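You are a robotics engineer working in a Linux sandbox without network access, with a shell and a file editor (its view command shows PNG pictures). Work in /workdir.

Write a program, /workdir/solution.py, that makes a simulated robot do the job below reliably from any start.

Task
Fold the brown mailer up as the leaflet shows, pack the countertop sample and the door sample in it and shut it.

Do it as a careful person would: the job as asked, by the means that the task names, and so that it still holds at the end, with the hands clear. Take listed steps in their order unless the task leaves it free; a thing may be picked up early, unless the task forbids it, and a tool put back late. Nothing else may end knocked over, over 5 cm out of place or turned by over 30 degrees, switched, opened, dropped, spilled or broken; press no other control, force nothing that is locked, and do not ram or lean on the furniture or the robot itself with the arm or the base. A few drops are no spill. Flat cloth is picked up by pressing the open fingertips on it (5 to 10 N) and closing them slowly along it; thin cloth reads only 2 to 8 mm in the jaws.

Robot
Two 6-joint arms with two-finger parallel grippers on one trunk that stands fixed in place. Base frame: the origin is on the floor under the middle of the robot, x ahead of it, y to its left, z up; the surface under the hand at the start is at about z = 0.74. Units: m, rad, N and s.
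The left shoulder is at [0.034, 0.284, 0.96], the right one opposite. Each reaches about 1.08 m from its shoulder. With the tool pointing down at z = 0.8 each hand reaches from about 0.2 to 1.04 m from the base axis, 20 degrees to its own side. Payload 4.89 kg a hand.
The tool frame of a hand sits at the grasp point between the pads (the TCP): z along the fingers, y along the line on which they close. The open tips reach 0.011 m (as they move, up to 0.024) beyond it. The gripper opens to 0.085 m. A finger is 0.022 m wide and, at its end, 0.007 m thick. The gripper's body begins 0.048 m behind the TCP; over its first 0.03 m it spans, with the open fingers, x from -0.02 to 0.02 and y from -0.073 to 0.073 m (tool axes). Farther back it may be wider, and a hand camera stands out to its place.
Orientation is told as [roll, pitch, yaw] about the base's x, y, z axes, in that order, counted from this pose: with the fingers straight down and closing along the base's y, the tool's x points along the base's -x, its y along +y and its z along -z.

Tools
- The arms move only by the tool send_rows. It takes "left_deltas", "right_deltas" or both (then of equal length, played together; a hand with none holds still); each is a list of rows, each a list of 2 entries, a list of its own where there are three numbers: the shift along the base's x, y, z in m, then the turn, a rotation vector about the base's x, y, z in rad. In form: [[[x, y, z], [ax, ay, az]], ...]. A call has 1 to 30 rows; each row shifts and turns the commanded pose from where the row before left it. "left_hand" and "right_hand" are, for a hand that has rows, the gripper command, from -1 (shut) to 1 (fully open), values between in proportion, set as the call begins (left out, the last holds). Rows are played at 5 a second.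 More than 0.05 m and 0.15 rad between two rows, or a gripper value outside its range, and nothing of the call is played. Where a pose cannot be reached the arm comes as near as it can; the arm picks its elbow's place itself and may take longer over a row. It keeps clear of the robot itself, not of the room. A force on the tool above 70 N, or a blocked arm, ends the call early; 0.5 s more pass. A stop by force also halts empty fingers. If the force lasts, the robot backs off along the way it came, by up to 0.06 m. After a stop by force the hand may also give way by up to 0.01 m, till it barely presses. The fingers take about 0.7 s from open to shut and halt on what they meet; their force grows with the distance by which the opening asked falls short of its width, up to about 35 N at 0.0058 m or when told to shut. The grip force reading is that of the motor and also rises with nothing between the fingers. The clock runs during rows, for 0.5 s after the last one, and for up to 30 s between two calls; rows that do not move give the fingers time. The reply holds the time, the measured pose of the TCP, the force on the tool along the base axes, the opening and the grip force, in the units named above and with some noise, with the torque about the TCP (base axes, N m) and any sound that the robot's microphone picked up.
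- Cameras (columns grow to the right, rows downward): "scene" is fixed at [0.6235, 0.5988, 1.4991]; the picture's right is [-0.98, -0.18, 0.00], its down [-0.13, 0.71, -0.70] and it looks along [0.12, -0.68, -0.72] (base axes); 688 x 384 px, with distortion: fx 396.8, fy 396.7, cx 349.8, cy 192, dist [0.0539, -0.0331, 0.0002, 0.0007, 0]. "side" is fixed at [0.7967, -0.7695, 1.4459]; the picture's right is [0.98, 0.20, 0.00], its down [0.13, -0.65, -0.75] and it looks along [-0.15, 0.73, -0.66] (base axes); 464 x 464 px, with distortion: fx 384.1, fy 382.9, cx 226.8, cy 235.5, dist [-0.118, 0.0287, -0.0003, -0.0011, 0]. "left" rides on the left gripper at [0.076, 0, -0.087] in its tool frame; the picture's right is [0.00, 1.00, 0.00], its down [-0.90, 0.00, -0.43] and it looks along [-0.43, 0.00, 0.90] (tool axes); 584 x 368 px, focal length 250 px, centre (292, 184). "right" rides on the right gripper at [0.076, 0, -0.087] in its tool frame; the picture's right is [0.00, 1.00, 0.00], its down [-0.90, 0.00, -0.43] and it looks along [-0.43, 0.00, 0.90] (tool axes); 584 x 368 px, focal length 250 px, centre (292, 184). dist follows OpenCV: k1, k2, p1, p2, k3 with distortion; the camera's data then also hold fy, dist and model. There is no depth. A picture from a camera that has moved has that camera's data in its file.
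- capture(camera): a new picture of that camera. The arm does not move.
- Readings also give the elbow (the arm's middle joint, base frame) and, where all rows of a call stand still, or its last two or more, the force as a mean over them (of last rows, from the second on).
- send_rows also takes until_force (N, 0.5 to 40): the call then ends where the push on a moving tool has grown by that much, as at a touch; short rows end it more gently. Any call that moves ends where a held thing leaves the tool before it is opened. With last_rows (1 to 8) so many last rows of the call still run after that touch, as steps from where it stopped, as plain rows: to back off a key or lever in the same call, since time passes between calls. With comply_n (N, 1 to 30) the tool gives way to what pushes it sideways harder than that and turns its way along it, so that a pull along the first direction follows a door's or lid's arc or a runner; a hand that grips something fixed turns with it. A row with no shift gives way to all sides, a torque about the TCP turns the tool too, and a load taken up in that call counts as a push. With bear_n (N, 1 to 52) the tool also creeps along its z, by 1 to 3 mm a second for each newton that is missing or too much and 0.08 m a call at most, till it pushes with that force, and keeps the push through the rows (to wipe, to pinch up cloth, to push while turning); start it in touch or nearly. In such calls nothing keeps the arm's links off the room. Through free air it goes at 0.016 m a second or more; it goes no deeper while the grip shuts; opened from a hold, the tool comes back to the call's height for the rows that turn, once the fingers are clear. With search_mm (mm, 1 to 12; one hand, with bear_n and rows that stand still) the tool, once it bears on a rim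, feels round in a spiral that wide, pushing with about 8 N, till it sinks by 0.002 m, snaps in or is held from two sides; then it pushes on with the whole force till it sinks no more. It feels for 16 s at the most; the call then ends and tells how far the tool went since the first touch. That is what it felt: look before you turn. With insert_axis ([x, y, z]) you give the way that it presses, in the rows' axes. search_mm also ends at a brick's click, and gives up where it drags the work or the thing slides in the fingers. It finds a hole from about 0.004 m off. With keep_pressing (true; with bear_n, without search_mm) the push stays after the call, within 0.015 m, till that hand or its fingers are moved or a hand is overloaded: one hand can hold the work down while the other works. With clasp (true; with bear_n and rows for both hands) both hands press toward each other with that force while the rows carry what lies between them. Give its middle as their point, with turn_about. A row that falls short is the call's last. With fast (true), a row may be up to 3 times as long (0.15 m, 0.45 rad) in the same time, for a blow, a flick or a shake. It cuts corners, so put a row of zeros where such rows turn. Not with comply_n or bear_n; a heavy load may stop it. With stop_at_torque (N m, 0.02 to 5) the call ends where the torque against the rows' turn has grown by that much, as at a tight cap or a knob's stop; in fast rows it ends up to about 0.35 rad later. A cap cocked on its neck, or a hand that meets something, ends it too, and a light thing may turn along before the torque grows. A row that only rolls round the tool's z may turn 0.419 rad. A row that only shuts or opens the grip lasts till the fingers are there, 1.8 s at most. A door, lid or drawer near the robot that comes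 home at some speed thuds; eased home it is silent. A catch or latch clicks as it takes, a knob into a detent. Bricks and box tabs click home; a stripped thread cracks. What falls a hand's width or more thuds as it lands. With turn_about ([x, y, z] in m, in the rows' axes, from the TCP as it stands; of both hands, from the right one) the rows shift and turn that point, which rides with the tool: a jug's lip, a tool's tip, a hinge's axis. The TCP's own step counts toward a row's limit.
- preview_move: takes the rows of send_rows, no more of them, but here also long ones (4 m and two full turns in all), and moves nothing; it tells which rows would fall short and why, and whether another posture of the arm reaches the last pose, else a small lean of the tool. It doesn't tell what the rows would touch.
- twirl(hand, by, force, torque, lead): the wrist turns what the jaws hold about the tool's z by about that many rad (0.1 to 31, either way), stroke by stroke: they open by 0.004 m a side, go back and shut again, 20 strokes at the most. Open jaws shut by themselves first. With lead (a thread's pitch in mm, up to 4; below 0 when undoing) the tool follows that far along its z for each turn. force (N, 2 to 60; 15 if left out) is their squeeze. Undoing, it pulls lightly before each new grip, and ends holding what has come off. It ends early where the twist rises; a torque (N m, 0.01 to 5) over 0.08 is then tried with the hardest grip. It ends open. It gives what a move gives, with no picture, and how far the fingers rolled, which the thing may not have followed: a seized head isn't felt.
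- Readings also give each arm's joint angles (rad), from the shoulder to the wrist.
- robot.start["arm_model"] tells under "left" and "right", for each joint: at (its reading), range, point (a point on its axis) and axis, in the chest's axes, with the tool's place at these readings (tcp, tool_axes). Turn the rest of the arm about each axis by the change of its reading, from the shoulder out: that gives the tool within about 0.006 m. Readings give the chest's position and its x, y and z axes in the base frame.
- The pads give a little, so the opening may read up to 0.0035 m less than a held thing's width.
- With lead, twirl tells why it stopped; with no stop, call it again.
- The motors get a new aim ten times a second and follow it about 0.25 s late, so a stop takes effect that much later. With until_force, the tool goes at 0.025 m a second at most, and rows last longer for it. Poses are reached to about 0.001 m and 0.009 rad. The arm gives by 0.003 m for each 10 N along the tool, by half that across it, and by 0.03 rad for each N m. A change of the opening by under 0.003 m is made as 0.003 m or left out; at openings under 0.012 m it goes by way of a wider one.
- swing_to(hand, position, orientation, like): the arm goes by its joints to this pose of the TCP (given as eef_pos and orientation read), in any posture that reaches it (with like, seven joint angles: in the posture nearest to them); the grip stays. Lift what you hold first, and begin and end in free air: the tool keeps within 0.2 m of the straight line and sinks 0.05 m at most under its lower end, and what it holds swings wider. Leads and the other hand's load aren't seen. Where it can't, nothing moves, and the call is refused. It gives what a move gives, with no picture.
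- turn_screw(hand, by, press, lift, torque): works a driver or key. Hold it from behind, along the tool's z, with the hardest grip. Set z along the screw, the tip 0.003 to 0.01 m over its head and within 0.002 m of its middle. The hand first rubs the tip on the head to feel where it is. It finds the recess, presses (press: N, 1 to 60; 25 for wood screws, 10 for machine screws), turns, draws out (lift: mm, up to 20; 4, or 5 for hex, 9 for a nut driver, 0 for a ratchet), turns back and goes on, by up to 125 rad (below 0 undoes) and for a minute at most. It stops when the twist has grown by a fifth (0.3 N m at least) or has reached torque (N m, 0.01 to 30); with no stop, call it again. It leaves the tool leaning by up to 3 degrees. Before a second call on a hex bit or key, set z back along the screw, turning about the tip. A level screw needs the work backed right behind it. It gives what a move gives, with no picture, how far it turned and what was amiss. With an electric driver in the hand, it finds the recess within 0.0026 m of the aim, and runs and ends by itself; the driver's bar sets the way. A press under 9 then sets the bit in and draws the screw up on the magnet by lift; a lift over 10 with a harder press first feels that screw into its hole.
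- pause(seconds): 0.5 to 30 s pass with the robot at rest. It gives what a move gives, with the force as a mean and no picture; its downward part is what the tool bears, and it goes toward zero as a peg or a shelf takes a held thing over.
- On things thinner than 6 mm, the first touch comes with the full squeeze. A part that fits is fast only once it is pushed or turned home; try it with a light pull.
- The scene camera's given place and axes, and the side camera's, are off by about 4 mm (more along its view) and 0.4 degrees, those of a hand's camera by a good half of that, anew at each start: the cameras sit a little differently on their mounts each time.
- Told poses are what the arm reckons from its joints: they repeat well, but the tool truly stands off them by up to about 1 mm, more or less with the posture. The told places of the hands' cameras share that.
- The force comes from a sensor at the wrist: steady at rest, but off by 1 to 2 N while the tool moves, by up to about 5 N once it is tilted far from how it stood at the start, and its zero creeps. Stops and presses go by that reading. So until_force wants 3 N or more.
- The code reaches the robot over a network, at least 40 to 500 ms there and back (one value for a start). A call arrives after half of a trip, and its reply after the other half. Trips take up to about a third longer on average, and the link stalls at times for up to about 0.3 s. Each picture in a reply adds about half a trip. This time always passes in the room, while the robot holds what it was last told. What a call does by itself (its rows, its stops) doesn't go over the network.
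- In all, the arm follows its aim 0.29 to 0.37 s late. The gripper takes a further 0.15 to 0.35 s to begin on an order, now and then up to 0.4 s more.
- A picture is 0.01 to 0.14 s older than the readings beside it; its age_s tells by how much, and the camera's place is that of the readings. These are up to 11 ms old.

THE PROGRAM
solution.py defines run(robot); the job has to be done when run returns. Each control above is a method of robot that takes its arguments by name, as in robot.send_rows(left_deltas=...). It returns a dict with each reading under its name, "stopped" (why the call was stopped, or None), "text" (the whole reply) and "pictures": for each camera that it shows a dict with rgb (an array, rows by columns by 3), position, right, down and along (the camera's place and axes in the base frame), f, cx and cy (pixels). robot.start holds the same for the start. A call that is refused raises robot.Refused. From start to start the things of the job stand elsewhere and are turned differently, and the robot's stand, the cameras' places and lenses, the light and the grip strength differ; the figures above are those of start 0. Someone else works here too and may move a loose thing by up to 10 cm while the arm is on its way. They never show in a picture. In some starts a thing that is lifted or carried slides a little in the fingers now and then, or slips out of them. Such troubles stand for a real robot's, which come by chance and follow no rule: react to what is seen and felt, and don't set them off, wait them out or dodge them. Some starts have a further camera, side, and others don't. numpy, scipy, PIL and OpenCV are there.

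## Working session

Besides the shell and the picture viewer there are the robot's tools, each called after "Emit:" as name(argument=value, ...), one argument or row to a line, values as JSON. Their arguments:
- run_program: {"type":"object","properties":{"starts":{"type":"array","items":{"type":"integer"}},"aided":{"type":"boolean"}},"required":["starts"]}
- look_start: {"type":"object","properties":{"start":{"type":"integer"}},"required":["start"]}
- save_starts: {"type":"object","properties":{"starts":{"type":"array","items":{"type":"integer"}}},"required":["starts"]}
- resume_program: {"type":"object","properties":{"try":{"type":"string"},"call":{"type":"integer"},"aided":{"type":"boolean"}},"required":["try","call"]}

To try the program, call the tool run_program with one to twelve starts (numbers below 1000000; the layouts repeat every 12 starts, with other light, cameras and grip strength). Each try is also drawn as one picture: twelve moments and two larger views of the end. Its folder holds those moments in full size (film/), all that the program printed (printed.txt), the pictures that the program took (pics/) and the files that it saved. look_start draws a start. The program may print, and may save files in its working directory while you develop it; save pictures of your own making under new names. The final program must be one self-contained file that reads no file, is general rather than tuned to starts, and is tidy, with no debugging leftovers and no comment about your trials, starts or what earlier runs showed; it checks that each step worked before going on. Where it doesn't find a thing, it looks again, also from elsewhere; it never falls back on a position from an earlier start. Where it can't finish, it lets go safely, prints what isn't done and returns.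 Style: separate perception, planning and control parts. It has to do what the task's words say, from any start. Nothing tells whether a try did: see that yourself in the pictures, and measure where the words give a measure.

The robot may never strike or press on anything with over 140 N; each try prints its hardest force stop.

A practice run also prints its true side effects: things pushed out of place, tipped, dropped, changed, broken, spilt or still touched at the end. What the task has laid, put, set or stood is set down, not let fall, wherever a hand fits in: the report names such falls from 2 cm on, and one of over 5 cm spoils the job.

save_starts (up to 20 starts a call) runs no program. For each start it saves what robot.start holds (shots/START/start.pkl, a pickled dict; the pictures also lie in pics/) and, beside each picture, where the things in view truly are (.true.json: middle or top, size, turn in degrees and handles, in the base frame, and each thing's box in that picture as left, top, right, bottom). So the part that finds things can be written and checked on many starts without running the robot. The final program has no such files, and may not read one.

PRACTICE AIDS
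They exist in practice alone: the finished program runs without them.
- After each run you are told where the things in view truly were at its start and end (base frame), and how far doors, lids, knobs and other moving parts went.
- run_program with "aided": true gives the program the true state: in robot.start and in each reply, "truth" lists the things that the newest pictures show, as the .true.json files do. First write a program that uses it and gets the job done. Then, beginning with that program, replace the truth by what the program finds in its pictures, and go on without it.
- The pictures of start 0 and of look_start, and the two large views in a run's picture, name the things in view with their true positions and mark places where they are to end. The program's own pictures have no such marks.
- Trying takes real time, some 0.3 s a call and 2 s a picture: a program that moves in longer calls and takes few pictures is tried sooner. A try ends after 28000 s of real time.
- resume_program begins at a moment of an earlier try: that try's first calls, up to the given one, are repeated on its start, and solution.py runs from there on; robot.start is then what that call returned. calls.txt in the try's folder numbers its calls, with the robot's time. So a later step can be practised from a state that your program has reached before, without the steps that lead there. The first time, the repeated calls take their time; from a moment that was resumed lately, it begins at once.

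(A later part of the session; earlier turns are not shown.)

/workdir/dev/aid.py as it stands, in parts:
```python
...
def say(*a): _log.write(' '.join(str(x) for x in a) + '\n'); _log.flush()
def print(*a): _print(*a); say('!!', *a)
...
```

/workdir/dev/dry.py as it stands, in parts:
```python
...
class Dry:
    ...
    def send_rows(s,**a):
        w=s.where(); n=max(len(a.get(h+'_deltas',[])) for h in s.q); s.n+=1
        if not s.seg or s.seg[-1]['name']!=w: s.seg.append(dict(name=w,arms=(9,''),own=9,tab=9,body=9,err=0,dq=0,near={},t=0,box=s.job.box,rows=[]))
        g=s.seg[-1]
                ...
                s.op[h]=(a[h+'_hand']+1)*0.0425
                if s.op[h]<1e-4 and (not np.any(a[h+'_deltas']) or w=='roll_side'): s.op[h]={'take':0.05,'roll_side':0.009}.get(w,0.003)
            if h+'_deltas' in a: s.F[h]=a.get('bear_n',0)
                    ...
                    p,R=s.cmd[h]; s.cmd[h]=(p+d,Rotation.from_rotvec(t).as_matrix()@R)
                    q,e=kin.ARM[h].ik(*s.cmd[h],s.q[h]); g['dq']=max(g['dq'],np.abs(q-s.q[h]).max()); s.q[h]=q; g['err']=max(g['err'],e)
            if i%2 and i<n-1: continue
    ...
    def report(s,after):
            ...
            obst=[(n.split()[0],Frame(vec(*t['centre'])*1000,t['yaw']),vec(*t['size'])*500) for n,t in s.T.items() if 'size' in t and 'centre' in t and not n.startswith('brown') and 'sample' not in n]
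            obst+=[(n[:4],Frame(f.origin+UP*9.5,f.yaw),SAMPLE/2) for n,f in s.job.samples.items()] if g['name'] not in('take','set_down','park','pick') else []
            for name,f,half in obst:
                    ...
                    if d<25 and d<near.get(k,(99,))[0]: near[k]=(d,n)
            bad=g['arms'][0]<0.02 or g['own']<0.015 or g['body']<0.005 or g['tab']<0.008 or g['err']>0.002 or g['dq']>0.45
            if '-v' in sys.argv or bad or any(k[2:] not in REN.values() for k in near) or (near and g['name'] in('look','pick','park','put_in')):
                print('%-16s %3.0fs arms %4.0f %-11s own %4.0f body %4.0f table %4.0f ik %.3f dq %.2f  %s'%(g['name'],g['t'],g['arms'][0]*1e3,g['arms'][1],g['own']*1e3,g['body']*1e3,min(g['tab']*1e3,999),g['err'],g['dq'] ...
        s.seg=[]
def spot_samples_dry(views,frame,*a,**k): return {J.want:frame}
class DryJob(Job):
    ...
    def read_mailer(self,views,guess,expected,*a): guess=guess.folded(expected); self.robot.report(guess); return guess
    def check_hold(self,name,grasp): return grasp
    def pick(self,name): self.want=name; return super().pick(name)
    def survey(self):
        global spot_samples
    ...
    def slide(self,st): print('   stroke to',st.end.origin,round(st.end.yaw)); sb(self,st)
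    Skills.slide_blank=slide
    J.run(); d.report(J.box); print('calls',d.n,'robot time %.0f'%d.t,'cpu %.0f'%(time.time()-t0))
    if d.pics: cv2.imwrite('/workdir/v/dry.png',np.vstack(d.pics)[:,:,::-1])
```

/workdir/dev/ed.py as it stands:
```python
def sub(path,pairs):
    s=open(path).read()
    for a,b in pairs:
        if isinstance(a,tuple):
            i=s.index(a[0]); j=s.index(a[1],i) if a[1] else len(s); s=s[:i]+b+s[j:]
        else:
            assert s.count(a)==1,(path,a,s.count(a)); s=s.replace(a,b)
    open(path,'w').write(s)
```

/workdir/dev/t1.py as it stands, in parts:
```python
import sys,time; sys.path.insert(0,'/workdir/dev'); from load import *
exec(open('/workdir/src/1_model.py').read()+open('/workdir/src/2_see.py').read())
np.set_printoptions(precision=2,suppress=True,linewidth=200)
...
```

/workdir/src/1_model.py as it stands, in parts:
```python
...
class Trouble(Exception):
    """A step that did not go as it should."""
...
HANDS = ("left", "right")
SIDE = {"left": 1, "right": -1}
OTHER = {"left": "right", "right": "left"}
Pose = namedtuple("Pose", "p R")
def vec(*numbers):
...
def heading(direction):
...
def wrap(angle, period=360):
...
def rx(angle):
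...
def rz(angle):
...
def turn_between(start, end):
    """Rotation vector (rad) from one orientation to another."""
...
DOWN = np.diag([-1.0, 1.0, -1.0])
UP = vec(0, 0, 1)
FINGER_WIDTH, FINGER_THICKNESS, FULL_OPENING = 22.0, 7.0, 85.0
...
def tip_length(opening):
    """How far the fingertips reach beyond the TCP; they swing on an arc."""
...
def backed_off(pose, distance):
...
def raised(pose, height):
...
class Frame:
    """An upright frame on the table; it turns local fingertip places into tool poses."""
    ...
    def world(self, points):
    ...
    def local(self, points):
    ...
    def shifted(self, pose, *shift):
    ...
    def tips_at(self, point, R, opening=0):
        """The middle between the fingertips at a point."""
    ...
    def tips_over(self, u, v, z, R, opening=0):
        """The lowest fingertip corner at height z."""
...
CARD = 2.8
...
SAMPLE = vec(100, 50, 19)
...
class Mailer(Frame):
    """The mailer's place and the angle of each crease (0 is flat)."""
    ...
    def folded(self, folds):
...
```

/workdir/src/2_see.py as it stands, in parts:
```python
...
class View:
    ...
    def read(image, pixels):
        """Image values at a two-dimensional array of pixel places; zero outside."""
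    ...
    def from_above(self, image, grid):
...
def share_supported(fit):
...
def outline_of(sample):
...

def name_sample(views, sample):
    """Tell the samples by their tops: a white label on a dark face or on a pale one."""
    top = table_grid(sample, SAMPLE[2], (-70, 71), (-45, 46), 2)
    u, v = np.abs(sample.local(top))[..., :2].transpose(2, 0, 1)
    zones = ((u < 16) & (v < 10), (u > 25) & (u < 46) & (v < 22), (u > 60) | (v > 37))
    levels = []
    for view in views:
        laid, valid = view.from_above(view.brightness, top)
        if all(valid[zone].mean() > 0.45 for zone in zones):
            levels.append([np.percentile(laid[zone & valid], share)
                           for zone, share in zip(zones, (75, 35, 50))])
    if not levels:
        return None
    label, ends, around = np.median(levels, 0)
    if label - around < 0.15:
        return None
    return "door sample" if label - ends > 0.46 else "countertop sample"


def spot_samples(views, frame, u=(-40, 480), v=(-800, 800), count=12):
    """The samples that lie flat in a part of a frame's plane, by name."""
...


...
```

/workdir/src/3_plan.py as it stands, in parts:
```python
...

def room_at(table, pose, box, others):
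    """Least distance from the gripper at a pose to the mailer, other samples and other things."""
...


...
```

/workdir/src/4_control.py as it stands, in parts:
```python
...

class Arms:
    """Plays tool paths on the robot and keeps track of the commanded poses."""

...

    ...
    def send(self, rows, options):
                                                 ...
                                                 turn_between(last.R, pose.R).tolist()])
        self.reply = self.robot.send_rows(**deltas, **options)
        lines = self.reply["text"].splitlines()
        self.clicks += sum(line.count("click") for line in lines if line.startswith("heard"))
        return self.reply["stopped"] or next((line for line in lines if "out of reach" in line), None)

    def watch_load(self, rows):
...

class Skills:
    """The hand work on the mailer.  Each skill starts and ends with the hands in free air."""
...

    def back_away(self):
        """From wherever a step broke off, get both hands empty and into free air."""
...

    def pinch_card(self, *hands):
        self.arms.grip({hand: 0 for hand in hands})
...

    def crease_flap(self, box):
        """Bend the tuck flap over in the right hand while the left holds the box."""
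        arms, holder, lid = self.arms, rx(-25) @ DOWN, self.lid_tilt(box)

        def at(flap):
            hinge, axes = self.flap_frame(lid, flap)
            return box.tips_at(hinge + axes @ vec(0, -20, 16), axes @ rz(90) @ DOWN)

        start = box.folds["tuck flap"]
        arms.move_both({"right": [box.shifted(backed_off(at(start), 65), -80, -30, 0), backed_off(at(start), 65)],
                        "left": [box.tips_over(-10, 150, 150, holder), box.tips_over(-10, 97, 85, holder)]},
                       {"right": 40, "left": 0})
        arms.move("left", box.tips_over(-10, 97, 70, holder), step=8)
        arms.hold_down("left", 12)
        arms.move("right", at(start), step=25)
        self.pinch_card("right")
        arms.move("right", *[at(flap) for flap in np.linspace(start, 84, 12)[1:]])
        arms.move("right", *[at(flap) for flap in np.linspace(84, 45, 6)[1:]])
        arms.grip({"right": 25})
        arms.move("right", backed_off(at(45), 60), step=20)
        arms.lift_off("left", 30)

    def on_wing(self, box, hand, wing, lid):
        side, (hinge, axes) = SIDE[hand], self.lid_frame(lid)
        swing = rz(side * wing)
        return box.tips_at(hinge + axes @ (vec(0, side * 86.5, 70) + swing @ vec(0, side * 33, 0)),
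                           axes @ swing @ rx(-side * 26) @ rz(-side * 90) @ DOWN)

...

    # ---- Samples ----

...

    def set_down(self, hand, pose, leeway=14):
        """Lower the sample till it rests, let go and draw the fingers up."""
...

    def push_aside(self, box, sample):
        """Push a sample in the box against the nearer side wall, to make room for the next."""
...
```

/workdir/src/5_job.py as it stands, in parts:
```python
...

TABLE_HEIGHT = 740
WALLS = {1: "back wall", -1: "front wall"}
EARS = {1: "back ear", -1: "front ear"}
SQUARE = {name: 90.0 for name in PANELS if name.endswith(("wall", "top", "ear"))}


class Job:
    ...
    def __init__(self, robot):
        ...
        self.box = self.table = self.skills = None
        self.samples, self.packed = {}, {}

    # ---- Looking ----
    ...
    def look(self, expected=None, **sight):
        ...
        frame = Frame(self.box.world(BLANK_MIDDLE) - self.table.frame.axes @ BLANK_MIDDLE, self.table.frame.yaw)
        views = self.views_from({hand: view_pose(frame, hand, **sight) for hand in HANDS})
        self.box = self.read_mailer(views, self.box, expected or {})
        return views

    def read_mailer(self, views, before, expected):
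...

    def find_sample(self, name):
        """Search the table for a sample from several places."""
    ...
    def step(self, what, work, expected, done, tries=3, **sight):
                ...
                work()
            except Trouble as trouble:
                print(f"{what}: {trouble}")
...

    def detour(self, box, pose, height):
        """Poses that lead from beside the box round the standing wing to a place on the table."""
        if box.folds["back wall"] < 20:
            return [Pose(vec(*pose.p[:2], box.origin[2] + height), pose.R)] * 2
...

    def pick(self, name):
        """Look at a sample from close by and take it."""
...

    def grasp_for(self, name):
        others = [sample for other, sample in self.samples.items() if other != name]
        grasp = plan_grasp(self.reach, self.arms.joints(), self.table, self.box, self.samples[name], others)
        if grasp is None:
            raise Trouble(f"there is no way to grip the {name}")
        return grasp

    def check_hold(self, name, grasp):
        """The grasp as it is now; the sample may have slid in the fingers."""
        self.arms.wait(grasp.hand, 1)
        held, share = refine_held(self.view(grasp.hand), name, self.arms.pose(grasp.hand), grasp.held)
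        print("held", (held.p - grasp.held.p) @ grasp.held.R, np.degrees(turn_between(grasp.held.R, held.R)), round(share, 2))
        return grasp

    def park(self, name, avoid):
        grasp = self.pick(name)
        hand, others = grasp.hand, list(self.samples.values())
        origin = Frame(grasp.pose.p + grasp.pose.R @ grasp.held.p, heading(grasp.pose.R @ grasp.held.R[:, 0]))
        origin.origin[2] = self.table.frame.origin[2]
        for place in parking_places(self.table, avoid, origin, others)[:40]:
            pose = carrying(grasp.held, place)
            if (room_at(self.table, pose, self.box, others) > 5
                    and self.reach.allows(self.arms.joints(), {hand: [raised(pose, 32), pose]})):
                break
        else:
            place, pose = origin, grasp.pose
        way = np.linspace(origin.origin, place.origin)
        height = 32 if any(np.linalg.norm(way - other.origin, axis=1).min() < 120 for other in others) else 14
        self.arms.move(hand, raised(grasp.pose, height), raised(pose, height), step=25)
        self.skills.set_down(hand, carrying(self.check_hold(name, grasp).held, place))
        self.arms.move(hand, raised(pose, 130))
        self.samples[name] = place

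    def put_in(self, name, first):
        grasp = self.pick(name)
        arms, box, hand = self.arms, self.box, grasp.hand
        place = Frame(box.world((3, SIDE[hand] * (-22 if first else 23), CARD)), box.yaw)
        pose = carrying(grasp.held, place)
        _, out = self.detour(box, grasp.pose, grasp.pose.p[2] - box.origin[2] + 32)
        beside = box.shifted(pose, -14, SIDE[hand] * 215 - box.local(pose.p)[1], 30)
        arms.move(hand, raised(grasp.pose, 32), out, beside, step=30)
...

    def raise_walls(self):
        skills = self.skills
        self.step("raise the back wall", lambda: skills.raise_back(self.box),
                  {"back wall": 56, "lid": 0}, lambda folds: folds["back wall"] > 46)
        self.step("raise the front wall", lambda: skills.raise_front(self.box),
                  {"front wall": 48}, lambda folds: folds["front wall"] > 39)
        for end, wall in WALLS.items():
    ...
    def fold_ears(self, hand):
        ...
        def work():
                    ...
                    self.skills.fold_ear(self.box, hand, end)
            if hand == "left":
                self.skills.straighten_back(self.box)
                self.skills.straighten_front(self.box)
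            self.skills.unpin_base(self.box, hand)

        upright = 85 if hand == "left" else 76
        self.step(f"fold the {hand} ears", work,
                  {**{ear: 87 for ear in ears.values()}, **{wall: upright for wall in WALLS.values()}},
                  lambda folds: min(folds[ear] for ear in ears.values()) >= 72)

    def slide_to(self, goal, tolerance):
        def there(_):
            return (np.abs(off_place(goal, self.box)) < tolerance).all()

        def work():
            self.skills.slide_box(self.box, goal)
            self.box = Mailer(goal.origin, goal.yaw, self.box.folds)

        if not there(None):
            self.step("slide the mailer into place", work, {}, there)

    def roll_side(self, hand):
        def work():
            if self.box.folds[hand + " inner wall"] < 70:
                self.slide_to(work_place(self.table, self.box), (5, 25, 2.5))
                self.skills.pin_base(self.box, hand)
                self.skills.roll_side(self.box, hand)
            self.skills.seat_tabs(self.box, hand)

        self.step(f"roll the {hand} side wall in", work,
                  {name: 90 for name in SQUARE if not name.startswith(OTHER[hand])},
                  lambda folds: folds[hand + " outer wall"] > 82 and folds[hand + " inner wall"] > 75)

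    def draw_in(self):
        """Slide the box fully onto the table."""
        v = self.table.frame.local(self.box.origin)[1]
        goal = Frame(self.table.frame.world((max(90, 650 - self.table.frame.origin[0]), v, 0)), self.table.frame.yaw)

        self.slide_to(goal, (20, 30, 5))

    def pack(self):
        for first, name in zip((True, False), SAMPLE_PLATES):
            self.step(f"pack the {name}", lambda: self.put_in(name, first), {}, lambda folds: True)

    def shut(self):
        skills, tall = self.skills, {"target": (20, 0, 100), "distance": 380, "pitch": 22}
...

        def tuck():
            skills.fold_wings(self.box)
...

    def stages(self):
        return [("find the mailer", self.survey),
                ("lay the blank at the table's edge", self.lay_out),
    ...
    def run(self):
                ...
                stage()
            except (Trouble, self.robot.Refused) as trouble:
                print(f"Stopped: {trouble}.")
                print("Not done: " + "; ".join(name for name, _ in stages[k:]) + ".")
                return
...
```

```bash
cd /workdir && cat > /tmp/e2.py <<'E'
exec(open('/workdir/dev/ed.py').read())
sub('/workdir/src/2_see.py',[
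(("def name_sample(views, sample):","def spot_samples("),'''def name_sample(views, sample):
    """Tell the samples by their tops: a white label on a plain dark face or on a speckled one."""
    top = table_grid(sample, SAMPLE[2], (-70, 71), (-45, 46), 2)
    u, v = np.abs(sample.local(top))[..., :2].transpose(2, 0, 1)
    label, ends, around = (u < 16) & (v < 10), (u > 25) & (u < 46) & (v < 22), (u > 60) | (v > 37)
    cues = []
    for view in views:
        laid, valid = view.from_above(view.brightness, top)
        if all(valid[zone].mean() > 0.45 for zone in (label, ends, around)):
            white = np.percentile(laid[label & valid], 75)
            speckle = np.median(np.abs(laid - cv2.medianBlur(laid, 5))[ends & valid])
            cues.append((white - np.median(laid[around & valid]),
                         white - np.percentile(laid[ends & valid], 35) - 6 * speckle))
    standing_out, darkness = np.median(cues, 0) if cues else (0, 0)
    if standing_out < 0.15:
        return None
    return "door sample" if darkness > 0.42 else "countertop sample"


'''),
])
sub('/workdir/src/5_job.py',[
("        self.samples, self.packed = {}, {}\n","        self.samples, self.views = {}, []\n"),
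("""        views = self.views_from({hand: view_pose(frame, hand, **sight) for hand in HANDS})
        self.box = self.read_mailer(views, self.box, expected or {})
        return views
""","""        self.views = self.views_from({hand: view_pose(frame, hand, **sight) for hand in HANDS})
        self.box = self.read_mailer(self.views, self.box, expected or {})
"""),
(("    def survey(self):","    def find_sample("),'''    def feel_table(self, blank):
        """The height of the table top as each hand feels it through the blank."""
        arms, middle, felt = self.arms, Frame(blank.world((15, 0, 0)), 0), {}
        arms.move_both({hand: [middle.tips_at((0, side * 105, z), DOWN) for z in (60, 14)]
                        for hand, side in SIDE.items()}, {hand: 0 for hand in HANDS})
        for hand in HANDS:
            if arms.move(hand, raised(arms.aim[hand], -35), step=2.5, until_force=5):
                felt[hand] = arms.pose(hand).p[2] - tip_length(0) - CARD
        for hand in HANDS:
            arms.lift_off(hand, 20)
        if len(felt) < 2:
            raise Trouble("the table was not felt")
        return felt

    def survey_once(self):
        blank, views = self.find_blank()
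        felt = self.feel_table(blank)
        height = np.mean(list(felt.values()))
        x, y, _ = blank.world(BLANK_MIDDLE)
        frame = Frame((min(x, 720) - 50, y, height), 0)
        views += self.views_from({hand: view_pose(frame, hand) for hand in HANDS})
        for roll, apart in ((-80, 170), (80, 210)):
            views += self.views_from({hand: Pose(frame.world((50, side * apart, 310)), rz(side * roll) @ DOWN)
                                      for hand, side in SIDE.items()})
        box, _ = calibrate(views, self.mounts, Mailer((*blank.origin[:2], height), blank.yaw))
        edge = find_table_edge(views[4:], box)
        first, last = (refine_mailer(pair, box, {}, 0.01)[1] for pair in (views[:2], views[-2:]))
        if edge is None or min(share_supported(first), share_supported(last)) < 0.55:
            raise Trouble("the pictures of the blank and the table do not agree")
        self.box, self.samples = box, spot_samples(views, edge)
        self.table = map_table(views, edge, box, self.samples.values(),
                               {hand: z - height for hand, z in felt.items()})
        self.skills = Skills(self.arms, self.table)

    def survey(self):
        """Find the blank, the table and the samples, and calibrate the cameras on the way."""
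        if not any(self.attempt("survey the table", self.survey_once) for _ in range(3)):
            raise Trouble("could not make out the mailer on the table")

'''),
(("    def back_away(self):","    # ---- Samples ----"),'''    def attempt(self, what, work, *arguments):
        """Do a piece of work; if it breaks off, get the hands free and tell so."""
        try:
            work(*arguments)
        except Trouble as trouble:
            print(f"{what}: {trouble}")
            back_away(self.arms)
            return False
        return True

    def step(self, what, work, expected, done, **sight):
        """Work on the mailer and look, again and again till the look shows it done."""
        for _ in range(3):
            self.attempt(what, work)
            self.look(expected, **sight)
            if done(self.box.folds):
                return
        raise Trouble(f"could not {what}")

'''),
(("    def pick(self, name):","    def raise_walls(self):"),'''    def grasp_for(self, name):
        others = [sample for other, sample in self.samples.items() if other != name]
        return plan_grasp(self.reach, self.arms.joints(), self.table, self.box, self.samples[name], others)

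    def pick(self, name):
        """Look at a sample from close by, take it and lift it a little; gives the grasp."""
        arms = self.arms
        for _ in range(4):
            if name not in self.samples:
                self.find_sample(name)
                self.look()
            grasp = self.grasp_for(name)
            if grasp is None:
                raise Trouble(f"there is no room to grip the {name}")
            hand, hover = grasp.hand, backed_off(grasp.pose, HOVER)
            self.skills.stand_aside(OTHER[hand], self.box.origin, hover.p)
            arms.move(hand, *self.detour(hover, 170), hover, hover, opening=FULL_OPENING)
            seen = spot_samples([self.view(hand)], self.samples.pop(name), (-160, 160), (-160, 160), 4)
            self.samples.update({name: seen[name]} if name in seen else {})
            closer = self.grasp_for(name) if name in seen else None
            if closer is None or closer.hand != hand or np.linalg.norm(closer.pose.p - grasp.pose.p) > 25:
                arms.move(hand, *self.detour(hover, 170)[::-1])
                continue
            arms.move(hand, raised(closer.pose, 70))
            del self.samples[name]
            self.skills.grip_sample(hand, closer.pose)
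            closer = self.check_hold(name, closer)
            self.skills.lift_sample(hand)
            return closer
        raise Trouble(f"the {name} could not be taken")

    def check_hold(self, name, grasp):
        """The grasp as it is now; the sample may have slid in the fingers."""
        self.arms.wait(grasp.hand, 1)
        held, share = refine_held(self.view(grasp.hand), name, self.arms.pose(grasp.hand), grasp.held)
        slide, _, sink = (held.p - grasp.held.p) @ grasp.held.R
        tip = np.degrees(np.linalg.norm(turn_between(grasp.held.R, held.R)))
        if share < 0.4 or abs(slide) > 22 or tip > 25:
            raise Trouble(f"the {name} does not sit well in the fingers")
        return grasp._replace(held=held) if abs(slide) > 4.5 or sink < -7 or tip > 4 else grasp

    def park(self, name, avoid):
        """Move a sample to a free place on the table."""
        grasp = self.pick(name)
        hand, others = grasp.hand, list(self.samples.values())
        origin = Frame(grasp.pose.p + grasp.pose.R @ grasp.held.p, heading(grasp.pose.R @ grasp.held.R[:, 0]))
        for place in parking_places(self.table, avoid, origin, others)[:40]:
            pose = carrying(grasp.held, place)
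            if (room_at(self.table, pose, self.box, others) > 5
                    and self.reach.allows(self.arms.joints(), {hand: [raised(pose, 32), pose]})):
                break
        else:
            raise Trouble(f"there is no free place for the {name}")
        way = np.linspace(origin.origin, place.origin)
        height = 32 if any(np.linalg.norm(way - other.origin, axis=1).min() < 120 for other in others) else 14
        self.arms.move(hand, raised(grasp.pose, height), raised(pose, height), step=25)
        self.skills.set_down(hand, carrying(self.check_hold(name, grasp).held, place))
        self.arms.move(hand, raised(pose, 130))
        self.samples[name] = place

    def is_packed(self, name):
        return name in self.samples and lies_inside(self.box, self.samples[name])

    def put_in(self, name):
        """Carry a sample over the side wall and set it down beside what is in the box."""
        reseating = self.is_packed(name)
        grasp = self.pick(name)
        arms, box, hand = self.arms, self.box, grasp.hand
        taken = [box.local(self.samples[other].origin)[1] for other in SAMPLE_PLATES if self.is_packed(other)]
        place = Frame(box.world((2, -23 * (np.sign(taken[0]) if taken else SIDE[hand]), CARD)), box.yaw)

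        def at(u, v, z):
            pose = carrying(grasp.held, place)
            return box.shifted(pose, u, 0 if v is None else v - box.local(pose.p)[1], z)

        if not reseating:
            side = np.sign(box.local(grasp.pose.p)[1])
            _, out = self.detour(grasp.pose, grasp.pose.p[2] - box.origin[2] + 32)
            arms.move(hand, raised(grasp.pose, 32), out, at(-14, side * 215, 30), step=30)
            grasp = self.check_hold(name, grasp)
            arms.move(hand, at(-14, side * 175, 82), at(-14, None, 82), at(0, None, 78), step=25)
            grasp = self.check_hold(name, grasp)
        arms.move(hand, at(0, None, 14 if reseating else 72), step=10)
        self.skills.set_down(hand, at(0, None, 0))
        self.skills.shift(box, hand, -15, 0, 70)

    # ---- The leaflet's steps ----

    def clear_and_slide(self, goal):
        """Take the samples out of the blank's way, or else make the next stroke."""
        avoid = keep_out(self.table, [self.box] + blank_route(self.table, self.box, goal))
        for name in SAMPLE_PLATES:
            if name not in self.samples:
                self.find_sample(name)
        in_the_way = samples_on(self.table, avoid, self.samples)
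        if in_the_way:
            self.park(min(in_the_way, key=lambda name: self.grasp_for(name) is None), avoid)
            return
        stroke = plan_slide(self.reach, self.arms.joints(), self.table, self.box, goal)
        if stroke is None:
            raise Trouble("the blank's corners are out of reach")
        self.skills.slide_blank(stroke)
        self.box = stroke.end

    def lay_out(self):
        """Bring the flat blank to the work place and have the room round it free."""
        goal = work_place(self.table, self.box)
        for _ in range(16):
            if ((np.abs(off_place(goal, self.box)) < (4, 20, 1.5)).all()
                    and not samples_on(self.table, keep_out(self.table, [goal]), self.samples)):
                return
            self.attempt("lay the blank out", self.clear_and_slide, goal)
            self.look()
            self.samples.update(spot_samples(self.views, self.table.frame))
        raise Trouble("could not bring the blank to the table's edge")

'''),
("    def detour(self, box, pose, height):\n        \"\"\"Poses that lead from beside the box round the standing wing to a place on the table.\"\"\"\n","    def detour(self, pose, height):\n        \"\"\"Poses that lead from beside the box round the standing wing to a place on the table.\"\"\"\n        box = self.box\n"),
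("""        self.step("raise the back wall", lambda: skills.raise_back(self.box),
                  {"back wall": 56, "lid": 0}, lambda folds: folds["back wall"] > 46)
""","""
        def raise_back():
            if self.box.folds["back wall"] < 15:
                self.lay_out()
            skills.raise_back(self.box)

        self.step("raise the back wall", raise_back,
                  {"back wall": 56, "lid": 0}, lambda folds: folds["back wall"] > 46)
"""),
("""{"front wall": 48}, lambda folds: folds["front wall"] > 39)""","""{"front wall": 48}, lambda folds: folds["front wall"] > 38)"""),
(("            if hand == \"left\":\n                self.skills.straighten_back","    def shut(self):"),'''            self.skills.unpin_base(self.box, hand)

        self.step(f"fold the {hand} ears", work,
                  {**{ear: 87 for ear in ears.values()}, **{wall: 73 for wall in WALLS.values()}},
                  lambda folds: min(folds[ear] for ear in ears.values()) >= 72)

    def square_up(self, goal, tolerance):
        """Have the mailer at a place with its front and back wall upright."""
        def done(folds):
            return ((np.abs(off_place(goal, self.box)) < tolerance).all()
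                    and min(folds[wall] for wall in WALLS.values()) > 79)

        def work():
            self.skills.slide_box(self.box, goal)
            self.box = Mailer(goal.origin, goal.yaw, self.box.folds)

        if not done(self.box.folds):
            self.step("square the mailer up", work, {wall: 86 for wall in WALLS.values()}, done)

    def roll_side(self, hand):
        def rolled(folds):
            return folds[hand + " outer wall"] > 82 and folds[hand + " wall top"] + folds[hand + " inner wall"] > 145

        def work():
            if not rolled(self.box.folds):
                self.square_up(work_place(self.table, self.box), (5, 25, 2.5))
                self.skills.pin_base(self.box, hand)
                self.skills.roll_side(self.box, hand)
            self.skills.seat_tabs(self.box, hand)

        clicks = self.arms.clicks
        self.step(f"roll the {hand} side wall in", work,
                  {name: 90 for name in SQUARE if not name.startswith(OTHER[hand])},
                  lambda folds: rolled(folds) and self.arms.clicks >= clicks + 2)
        self.box = self.box.folded({name: 90 for name in SQUARE if name.startswith(hand)})

    def draw_in(self):
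        """Slide the box fully onto the table."""
        edge = self.table.frame
        u, v = max(90, 650 - edge.origin[0]), edge.local(self.box.origin)[1]
        self.square_up(Frame(edge.world((u, v, 0)), edge.yaw), (20, 30, 5))

    def look_inside(self):
        self.look()
        self.samples = {name: sample for name, sample in self.samples.items() if not self.is_packed(name)}
        self.samples.update(samples_inside(self.views, self.box))

    def pack_sample(self, name):
        """A sample that has slipped into the box is set down anew, if the fingers fit beside it."""
        for _ in range(5):
            set_down = self.attempt(f"pack the {name}", self.put_in, name)
            self.look_inside()
            if self.is_packed(name) and (set_down or self.grasp_for(name) is None):
                return
        raise Trouble(f"could not pack the {name}")

    def pack(self):
        first, second = sorted(SAMPLE_PLATES, key=lambda name: name in self.samples and not self.grasp_for(name))
        self.pack_sample(first)
        for _ in range(3):
            if self.is_packed(first) and abs(self.box.local(self.samples[first].origin)[1]) < 49:
                self.attempt("make room in the box", self.skills.push_aside, self.box, self.samples[first])
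                self.look_inside()
        self.pack_sample(second)
        if not self.is_packed(first):
            raise Trouble(f"the {first} is not to be seen in the box")

'''),
(("        def tuck():","    def stages(self):"),'''        def wings_in(folds):
            return min(folds[hand + " wing"] for hand in HANDS) > 75 and folds["lid"] > 35

        def tuck():
            holding = not wings_in(self.box.folds)
            if holding:
                skills.fold_wings(self.box)
            skills.tuck_flap(self.box, holding)

        self.step("tuck the wings and the flap in", tuck,
                  {"lid": 66, "tuck flap": 103, "left wing": 89, "right wing": 89},
                  lambda folds: wings_in(folds) and folds["lid"] > 61 and folds["lid"] + folds["tuck flap"] > 160)
        self.box = self.box.folded({hand + " wing": 89 for hand in HANDS})
        self.step("shut the lid", lambda: skills.press_lid(self.box), {"lid": 90, "tuck flap": 89},
                  lambda folds: folds["lid"] + folds["back wall"] > 176 and folds["tuck flap"] > 75)

'''),
("""                print(f"Stopped: {trouble}.")
""","""                back_away(self.arms)
                print(f"Stopped: {trouble}.")
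"""),
("except (Trouble, self.robot.Refused) as trouble:","except Trouble as trouble:"),
])
s=open('/workdir/src/4_control.py').read()
i=s.index("    def back_away(self):"); j=s.index("    def pinch_card"); s=s[:i]+s[j:]
i=s.index("    def set_down(self"); j=s.index("    def push_aside"); s=s[:i]+s[j:]
s=s.replace("class Skills:",'''def set_down(arms, pose, leeway=14):
    """Lower the carried sample till it rests, let go and draw the fingers up."""
    hand = arms.carrier
    if arms.move(hand, raised(pose, 0.5), step=5, until_force=9) and arms.pose(hand).p[2] > pose.p[2] + leeway:
        raise Trouble("something is in the sample's way")
    arms.carrier = None
    arms.grip({hand: SAMPLE[1] + 8})
    arms.move(hand, raised(arms.aim[hand], 40), step=20)


def put_back(arms):
    """Return the carried sample the way it came; failing that, set it down where it is."""
    hand, (origin, *way) = arms.carrier, arms.trail
    with suppress(Trouble):
        arms.move(hand, *way[:0:-1], raised(origin, 14), step=25)
    if arms.carrier:
        set_down(arms, raised(arms.aim[hand], origin.p[2] - arms.aim[hand].p[2]), np.inf)


def back_away(arms):
    """From wherever a step broke off, get both hands empty and into free air."""
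    arms.settle(*HANDS)
    with suppress(Trouble):
        if arms.carrier:
            put_back(arms)
    for hand in HANDS:
        with suppress(Trouble):
            if 1.2 < arms.opening(hand) < SAMPLE[1] + 5 and hand != arms.carrier:
                arms.grip({hand: arms.opening(hand) + 10})
    for (distance, step), hand in itertools.product(((25, 10), (60, 20)), HANDS):
        with suppress(Trouble):
            arms.settle(hand)
            if arms.aim[hand].p[2] < SAFE_HEIGHT:
                arms.move(hand, backed_off(arms.aim[hand], distance), step=step)
    for hand in HANDS:
        with suppress(Trouble):
            arms.move(hand, raised(arms.aim[hand], max(0, SAFE_HEIGHT - 40 - arms.aim[hand].p[2])))


class Skills:''')
s=s.replace("class Arms:","TABLE_HEIGHT = 740\nSAFE_HEIGHT = TABLE_HEIGHT + 245\n\n\nclass Arms:")
s=s.replace("        self.reply = self.robot.send_rows(**deltas, **options)\n","""        try:
            self.reply = self.robot.send_rows(**deltas, **options)
        except self.robot.Refused as refusal:
            return f"refused: {refusal}"
""")
open('/workdir/src/4_control.py','w').write(s)
sub('/workdir/src/5_job.py',[("TABLE_HEIGHT = 740\n",""),("self.skills.set_down(hand, carrying(","set_down(self.arms, carrying("),("self.skills.set_down(hand, at(","set_down(arms, at(")])
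sub('/workdir/src/3_plan.py',[("def room_at(",'''def samples_on(table, cells, samples):
    return [name for name, sample in samples.items()
            if (footprint(table.frame, [outline_of(sample)]) & cells).any()]


def room_at(''')])
s=open('/workdir/dev/dry.py').read()
s=s.replace("{'take':0.05,","{'grip_sample':0.05,").replace("not in('take','set_down','park','pick')","not in('grip_sample','lift_sample','park','pick','push_aside')")
s=s.replace("err=0,dq=0,","err=0,dq=0,el=0,").replace("s.q[h]=q; g['err']","s.q[h]=q; g['el']=max(g['el'],abs(np.degrees(q[2]))); g['err']").replace("or g['dq']>0.45","or g['dq']>0.45 or g['el']>150").replace("dq %.2f  %s'","dq %.2f el %.0f  %s'").replace("g['err'],g['dq'],","g['err'],g['dq'],g['el'],")
s=s.replace("def spot_samples_dry(views,frame,*a,**k): return {J.want:frame}","def spot_samples_dry(views,frame,*a,**k): return {J.want:frame} if a else {}")
s=s.replace("    def pick(self,name):","""    def look_inside(self): self.look()
    def put_in(self,name):
        two=any(self.is_packed(n) for n in SAMPLE_PLATES); super().put_in(name); self.samples[name]=Frame(self.box.world((2,-23 if two else 23,CARD)),self.box.yaw)
    def pick(self,name):""")
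s=s.replace("    Skills.slide_blank=slide\n","""    Skills.slide_blank=slide; pa=Skills.push_aside; st=Skills.seat_tabs
    def push_aside(self,box,sm): pa(self,box,sm); sm.origin[:]=box.world((4,56,CARD))
    def seat_tabs(self,*a): st(self,*a); self.arms.clicks+=2
    Skills.push_aside=push_aside; Skills.seat_tabs=seat_tabs
""")
open('/workdir/dev/dry.py','w').write(s)
s=open('/workdir/dev/aid.py').read()
s=s.replace("    def stages(self):\n        def wrapped","""    def check_hold(self, name, grasp):
        global refine_held
        plain = refine_held
        def refine_held(view, name, tool, held):
            got, share = plain(view, name, tool, held); t = _now.get(name)
            true = t and ((vec(*t['centre']) * 1000 - tool.p) @ tool.R - held.p) @ held.R - UP * 9.5
            say('   HELD', (got.p - held.p) @ held.R, np.degrees(turn_between(held.R, got.R))[1].round(1), round(share, 2), 'true', true, t and t.get('tilt'))
            return got, share
        try: return super().check_hold(name, grasp)
        finally: refine_held = plain
    def look_inside(self):
        super().look_inside(); say('   INSIDE', {n[:4]: (self.box.local(f.origin)[:2], round(wrap(f.yaw - self.box.yaw, 180))) for n, f in self.samples.items()})
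    def stages(self):
        def wrapped""")
open('/workdir/dev/aid.py','w').write(s)
E
python3 /tmp/e2.py && ./mk && for s in 1 2 3; do (python3 dev/dry.py 036_start$s > /tmp/dry$s.txt 2>&1 &) ; done; python3 dev/dry.py 036_start7 > /tmp/dry7.txt 2>&1; sleep 25; tail -n 40 /tmp/dry[1237].txt | cut -c1-200
```

```text
==> /tmp/dry1.txt <==
edge [570.  235.7 740. ] 0.0 span (np.float64(-444.0), np.float64(348.0)) goal [593.  151.7 740. ] {'countertop sample': (array([718.2, -31.2]), -76), 'door sample': (array([923.8, -29.5]), 76)}
   parked countertop sample [ 750.  -144.3  740. ] 0
   parked door sample [890.  -84.3 740. ] 0
   stroke to [632.3  99.6 740. ] 59
   stroke to [603.  151.7 740. ] 0
   stroke to [593.  151.7 740. ] 0
crease_wall       26s arms  176 grip-grip   own  117 body  177 table    7 ik 0.000 dq 0.21 el 123  r:Riw=1#75
put_in            14s arms  123 lgrip-w2    own   93 body  156 table   45 ik 0.000 dq 0.08 el 99  r:Lwt=5#205 r:Liw=4#205 r:coun=0#204
put_in            15s arms  169 lgrip-w2    own   94 body  157 table   45 ik 0.000 dq 0.13 el 99  r:Rwt=5#226 r:Riw=4#226 r:coun=12#226 r:door=0#225
crease_flap       19s arms   57 grip-grip   own   25 body  124 table   78 ik 0.429 dq 0.51 el 127  r:lid=-11#231 l:Low=6#232 l:Lwt=6#232 r:RFe=3#231 r:Row=1#231 r:Rwt=0#231 r:Riw=0#231
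tuck_flap          6s arms   52 grip-grip   own   68 body   97 table   87 ik 0.000 dq 0.50 el 121  
tuck_flap         23s arms   47 grip-grip   own   70 body   77 table   32 ik 0.000 dq 0.31 el 145  l:Bw=1#257 l:door=18#257
Stopped: could not shut the lid.
Not done: shut the lid.
calls 292 robot time 573 cpu 20

==> /tmp/dry2.txt <==
edge [520.  124.2 740. ] 0.0 span (np.float64(-432.0), np.float64(360.0)) goal [543.   52.2 740. ] {'door sample': (array([ 654.2, -232.5]), -27), 'countertop sample': (array([ 577.8, -111.3]), -73)}
   parked door sample [ 680.  -215.8  740. ] 0
   parked countertop sample [ 580.  -315.8  740. ] 90
   stroke to [553.   52.2 740. ] 0
   stroke to [543.   52.2 740. ] 0
crease_wall       26s arms  176 grip-grip   own  118 body  191 table    7 ik 0.000 dq 0.20 el 129  r:Riw=1#66
fold_ear          19s arms   37 grip-grip   own   97 body   80 table   26 ik 0.000 dq 0.22 el 151  l:Bw=3#109 l:Llidwg=0#108
put_in            15s arms  122 lgrip-w2    own   95 body  158 table   45 ik 0.000 dq 0.17 el 120  r:Lwt=5#196 r:Liw=4#196 r:door=22#192 r:coun=0#195
put_in            13s arms  168 lgrip-w2    own   96 body  165 table   45 ik 0.000 dq 0.06 el 110  r:Rwt=5#217 r:Riw=4#217 r:coun=12#217 r:door=0#216
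tuck_flap         23s arms   47 grip-grip   own   73 body   89 table   32 ik 0.000 dq 0.27 el 142  l:Bw=1#248 l:door=18#248
Stopped: could not shut the lid.
Not done: shut the lid.
calls 283 robot time 550 cpu 19

==> /tmp/dry3.txt <==
edge [522.   86.1 740. ] 0.0 span (np.float64(-484.0), np.float64(292.0)) goal [545.  -21.9 740. ] {'door sample': (array([ 709.2, -302.8]), 4), 'countertop sample': (array([ 750.6, -195.8]), -36)}
   parked countertop sample [ 842.  -253.9  740. ] 0
   stroke to [555.  -21.9 740. ] 0
   stroke to [545.  -21.9 740. ] 0
raise_back        26s arms   42 lgrip-w3    own   80 body   22 table   16 ik 0.000 dq 0.16 el 133  r:Fw=0#32 l:teal=24#33
crease_wall       26s arms  176 grip-grip   own  118 body  197 table    7 ik 0.000 dq 0.22 el 127  r:Riw=1#54
put_in            14s arms  122 lgrip-w2    own   97 body  170 table   45 ik 0.000 dq 0.11 el 115  r:Lwt=5#184 r:Liw=4#184 r:door=22#180 r:coun=0#183
put_in            14s arms  168 lgrip-w2    own   98 body  179 table   45 ik 0.000 dq 0.07 el 115  r:Rwt=5#205 r:Riw=4#205 r:coun=12#205 r:door=0#204
tuck_flap         23s arms   47 grip-grip   own   77 body   90 table   32 ik 0.000 dq 0.25 el 136  l:Bw=1#236 l:door=18#236
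Stopped: could not shut the lid.
Not done: shut the lid.
calls 271 robot time 528 cpu 18

==> /tmp/dry7.txt <==
edge [522. 280. 740.] 0.0 span (np.float64(-488.0), np.float64(304.0)) goal [545. 152. 740.] {'door sample': (array([848.4,   8.5]), -90), 'countertop sample': (array([ 627.5, -155.6]), 6)}
   parked door sample [782. -80. 740.] 0
   stroke to [555. 152. 740.] 0
   stroke to [545. 152. 740.] 0
crease_wall       26s arms  176 grip-grip   own  117 body  171 table    7 ik 0.000 dq 0.19 el 129  r:Riw=1#53
fold_ear          19s arms   37 grip-grip   own   96 body   81 table   26 ik 0.000 dq 0.21 el 151  l:Bw=3#96 l:Llidwg=0#95
put_in            14s arms  122 lgrip-w2    own   93 body  151 table   45 ik 0.000 dq 0.08 el 111  r:Lwt=5#183 r:Liw=4#183 r:coun=0#182
put_in            14s arms  168 lgrip-w2    own   94 body  153 table   45 ik 0.000 dq 0.09 el 101  r:Rwt=5#204 r:Riw=4#204 r:coun=12#204 r:door=0#203
crease_flap       19s arms   57 grip-grip   own   24 body  121 table   91 ik 0.205 dq 0.45 el 128  r:lid=0#209 l:Low=6#210 l:Lwt=6#210
tuck_flap         23s arms   47 grip-grip   own   70 body   67 table   32 ik 0.000 dq 0.32 el 147  l:Bw=1#235 l:door=18#235
Stopped: could not shut the lid.
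Not done: shut the lid.
calls 270 robot time 526 cpu 18
```

```bash
cd /workdir && sed -i 's/folds\["lid"\] + folds\["back wall"\] > 176/folds["lid"] + folds["back wall"] > 175/' src/5_job.py && grep "crease_flap\|tuck_flap" runs/038_start1/log.txt | cut -c1-150 | head -16; python3 - <<'E'
import sys,glob; sys.path.insert(0,'/workdir/dev'); import kin
exec(''.join(open(f).read() for f in sorted(glob.glob('/workdir/src/*.py'))))
np.set_printoptions(precision=0,suppress=True,linewidth=200)
print(np.degrees(kin.ARM['right'].rng).T)
sk=Skills(None,None)
for x,y in((660,152),(650,50),(650,-22)):
  box=Mailer((x,y,740),0); A=kin.ARM['right']; q=A.q0.copy(); p0,R0=A.fk(q)[:2]; here=Pose(p0*1000,R0)
  def at(flap,lid=0):
    hinge, axes = sk.flap_frame(lid, flap); return box.tips_at(hinge + axes @ vec(0, -20, 16), axes @ rz(90) @ DOWN)
  print(x,y)
  for f in(0,30,60,70,76,80,84):
    for row in path_rows({'r':here},{'r':[at(f)]},40,4): q,e=A.ik(row['r'].p/1000,row['r'].R,q)
    here=at(f); print('  ',f,np.degrees(q),round(e,3))
E
```

```text
353 618s crease_flap: l [-9 106 109] F[0 -1 0] o0 r [60 -19 292] F[0 0 0] o40 |
354 619s crease_flap: l [-9 106 94] F[1 0 0] o0 |
355 621s crease_flap: l [-8 107 89] F[1 1 10] o0 |
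356 622s crease_flap: r [60 -20 228] F[0 0 0] o40 |
358 628s crease_flap: r [21 -20 192] F[-3 -2 0] o3 | flap=82 brown@[660 154 742 -90 0] door@[659 132 753 0 0]
359 629s crease_flap: r [33 -20 216] F[-1 -3 1] o3 | flap=44
360 631s crease_flap: r [33 -19 216] F[-1 0 -1] o25 | flap=40
361 633s crease_flap: r [-9 -20 259] F[-2 0 -1] o25 |
362 634s crease_flap: l [-9 107 124] F[1 0 0] o0 |
375 662s tuck_flap: r [-2 -25 182] F[0 0 1] o82 | Bw=91
376 663s tuck_flap: r [-17 -25 146] F[1 0 2] o82 | flap=47
380 672s tuck_flap: l [109 11 40] F[1 -1 0] o0 |
381 674s tuck_flap: l [84 11 40] F[1 -1 0] o0 |
382 675s tuck_flap: r [-20 -25 142] F[-1 0 3] o76 | lid=45 flap=59
383 677s tuck_flap: r [-22 -26 137] F[-2 0 2] o72 | lid=48 flap=70 brown@[662 153 741 -89 0]
384 678s tuck_flap: r [-22 -25 133] F[-3 0 3] o66 | flap=83
[[-170.  -95.    2.  -66. -170. -175.]
 [ 170.  112.  164.  273.  170.  175.]]
660 152
   0 [ 31.  58.  29.  87.  90. -59.] 0.0
   30 [ 36.  43.  68. 136. 107. -57.] 0.0
   60 [ 42.  49.  82. 183. 125. -66.] 0.0
   70 [ 43.  54.  81. 199. 130. -72.] 0.0
   76 [ 43.  58.  79. 208. 132. -77.] 0.0
   80 [ 44.  61.  77. 214. 133. -81.] 0.0
   84 [ 44.  64.  74. 220. 134. -84.] 0.0
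650 50
   0 [ 25.  44.  55.  99.  90. -65.] 0.0
   30 [ 30.  34.  85. 145. 104. -63.] 0.0
   60 [ 35.  41.  98. 194. 120. -71.] 0.0
   70 [ 36.  47.  98. 210. 124. -76.] 0.0
   76 [ 37.  51.  96. 220. 126. -80.] 0.0
   80 [ 37.  54.  95. 226. 126. -83.] 0.0
   84 [ 37.  57.  93. 232. 127. -85.] 0.0
650 -22
   0 [ 20.  38.  65. 103.  90. -70.] 0.0
   30 [ 24.  28.  94. 150. 102. -69.] 0.0
   60 [ 29.  37. 107. 201. 115. -75.] 0.0
   70 [ 30.  43. 107. 218. 118. -79.] 0.0
   76 [ 30.  47. 106. 227. 119. -82.] 0.0
   80 [ 31.  50. 104. 233. 120. -84.] 0.0
   84 [ 31.  53. 103. 239. 121. -86.] 0.0
```

```bash
cd /workdir && cat > /tmp/e3.py <<'E'
exec(open('/workdir/dev/ed.py').read())
sub('/workdir/src/4_control.py',[
(("    def crease_flap(self, box):","    def on_wing("),'''    def crease_flap(self, box):
        """Bend the tuck flap over in the nearer hand while the other holds the box."""
        arms, lid, start = self.arms, self.lid_tilt(box), box.folds["tuck flap"]
        hand = "left" if box.origin[1] > 60 else "right"
        holder, side = OTHER[hand], SIDE[hand]

        def hold(v, z):
            return box.tips_over(-10, -side * v, z, rx(side * 25) @ DOWN)

        def at(flap):
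            hinge, axes = self.flap_frame(lid, flap)
            return box.tips_at(hinge + axes @ vec(0, side * 20, 16), axes @ rz(-side * 90) @ DOWN)

        above = backed_off(at(start), 65)
        arms.move_both({hand: [box.shifted(above, -80, side * 30, 0), above], holder: [hold(150, 150), hold(97, 85)]},
                       {hand: 40, holder: 0})
        arms.move(holder, hold(97, 70), step=8)
        arms.hold_down(holder, 12)
        arms.move(hand, at(start), step=25)
        self.pinch_card(hand)
        arms.move(hand, *[at(flap) for flap in np.linspace(start, 84, 12)[1:]])
        arms.move(hand, *[at(flap) for flap in np.linspace(84, 45, 6)[1:]])
        arms.grip({hand: 25})
        arms.move(hand, backed_off(at(45), 60), step=20)
        arms.lift_off(holder, 30)

''')])
E
python3 /tmp/e3.py && ./mk && for s in 1 2 3; do (python3 dev/dry.py 036_start$s -v > /tmp/dry$s.txt 2>&1 &) ; done; python3 dev/dry.py 036_start7 -v > /tmp/dry7.txt 2>&1; sleep 12; grep -h "crease_flap\|slide_box\|straighten\|raise_front\|push_aside\|Stopped\|calls" /tmp/dry[1237].txt | cut -c1-170
```

```text
raise_front       15s arms   21 grip-grip   own   64 body   60 table   34 ik 0.000 dq 0.18 el 121  l:Low=4#65
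slide_box          8s arms  147 lgrip-w3    own   69 body   93 table   89 ik 0.000 dq 0.11 el 107  r:Fw=0#130
straighten_back    8s arms  113 grip-grip   own   94 body  141 table   89 ik 0.000 dq 0.24 el 105  l:Llidwg=0#132
slide_box          3s arms  191 grip-grip   own   94 body  128 table   77 ik 0.000 dq 0.09 el 78  r:Fw=0#135
slide_box         11s arms  141 grip-grip   own   94 body  127 table   72 ik 0.000 dq 0.12 el 107  r:Fw=0#190 r:lid=0#190 r:tuckflap=0#192
push_aside         7s arms  130 lgrip-w3    own   94 body  157 table   45 ik 0.000 dq 0.15 el 95  
crease_flap       19s arms   57 grip-grip   own   75 body  167 table  103 ik 0.000 dq 0.25 el 125  r:Row=6#232 r:Rwt=5#232
calls 276 robot time 547 cpu 20
raise_front       15s arms   21 grip-grip   own   64 body   24 table   34 ik 0.000 dq 0.19 el 128  l:Low=4#56
slide_box          8s arms  157 lgrip-w3    own   71 body  107 table   89 ik 0.000 dq 0.10 el 122  r:Fw=0#121
straighten_back    8s arms  113 grip-grip   own   94 body  137 table   89 ik 0.000 dq 0.20 el 108  l:Llidwg=0#123
slide_box          3s arms  191 grip-grip   own   94 body  134 table   77 ik 0.000 dq 0.10 el 100  r:Fw=0#126
slide_box         11s arms  145 grip-grip   own   94 body  134 table   72 ik 0.000 dq 0.12 el 122  r:Fw=0#181 r:Bw=0#181 r:lid=-25#181 r:tuckflap=-25#181 r:Rlidwg=0#181
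push_aside         7s arms  129 lgrip-w3    own   95 body  161 table   45 ik 0.000 dq 0.15 el 106  
crease_flap       19s arms   57 grip-grip   own   38 body  142 table   91 ik 0.000 dq 0.26 el 126  l:Low=6#223 l:Lwt=6#223
calls 267 robot time 524 cpu 19
raise_front       15s arms   21 grip-grip   own   65 body   13 table   34 ik 0.000 dq 0.20 el 137  l:Low=4#44
slide_box          8s arms  157 lgrip-w3    own   74 body  117 table   89 ik 0.000 dq 0.12 el 127  r:Fw=0#109
straighten_back    8s arms  113 grip-grip   own   94 body  156 table   89 ik 0.000 dq 0.21 el 108  l:Llidwg=0#111
slide_box          3s arms  191 grip-grip   own   94 body  155 table   77 ik 0.000 dq 0.11 el 110  r:Fw=0#114
slide_box         11s arms  145 grip-grip   own   94 body  155 table   72 ik 0.000 dq 0.11 el 126  r:Fw=0#169 r:Bw=0#170 r:lid=-23#169 r:tuckflap=-23#169 r:Rlidwg=1#170
push_aside         7s arms  129 lgrip-w3    own   97 body  174 table   45 ik 0.000 dq 0.15 el 111  
crease_flap       19s arms   57 grip-grip   own   50 body  162 table   91 ik 0.000 dq 0.23 el 122  l:Low=6#211 l:Lwt=6#211
calls 255 robot time 501 cpu 18
raise_front       15s arms   21 grip-grip   own   64 body   35 table   34 ik 0.000 dq 0.18 el 128  l:Low=4#43
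slide_box          8s arms  157 lgrip-w3    own   68 body   80 table   89 ik 0.000 dq 0.11 el 113  r:Fw=0#108
straighten_back    8s arms  113 grip-grip   own   94 body  122 table   89 ik 0.000 dq 0.20 el 106  l:Llidwg=0#110
slide_box          3s arms  191 grip-grip   own   94 body  112 table   77 ik 0.000 dq 0.09 el 85  r:Fw=0#113
slide_box         11s arms  145 grip-grip   own   94 body  111 table   72 ik 0.000 dq 0.12 el 113  r:Fw=0#168 r:Bw=0#169 r:lid=-23#168 r:tuckflap=-23#168 r:Rlidwg=1#169
push_aside         7s arms  129 lgrip-w3    own   93 body  153 table   45 ik 0.000 dq 0.15 el 96  
crease_flap       19s arms   57 grip-grip   own   74 body  165 table  103 ik 0.000 dq 0.25 el 126  r:Row=6#210 r:Rwt=5#210
calls 254 robot time 499 cpu 18
```

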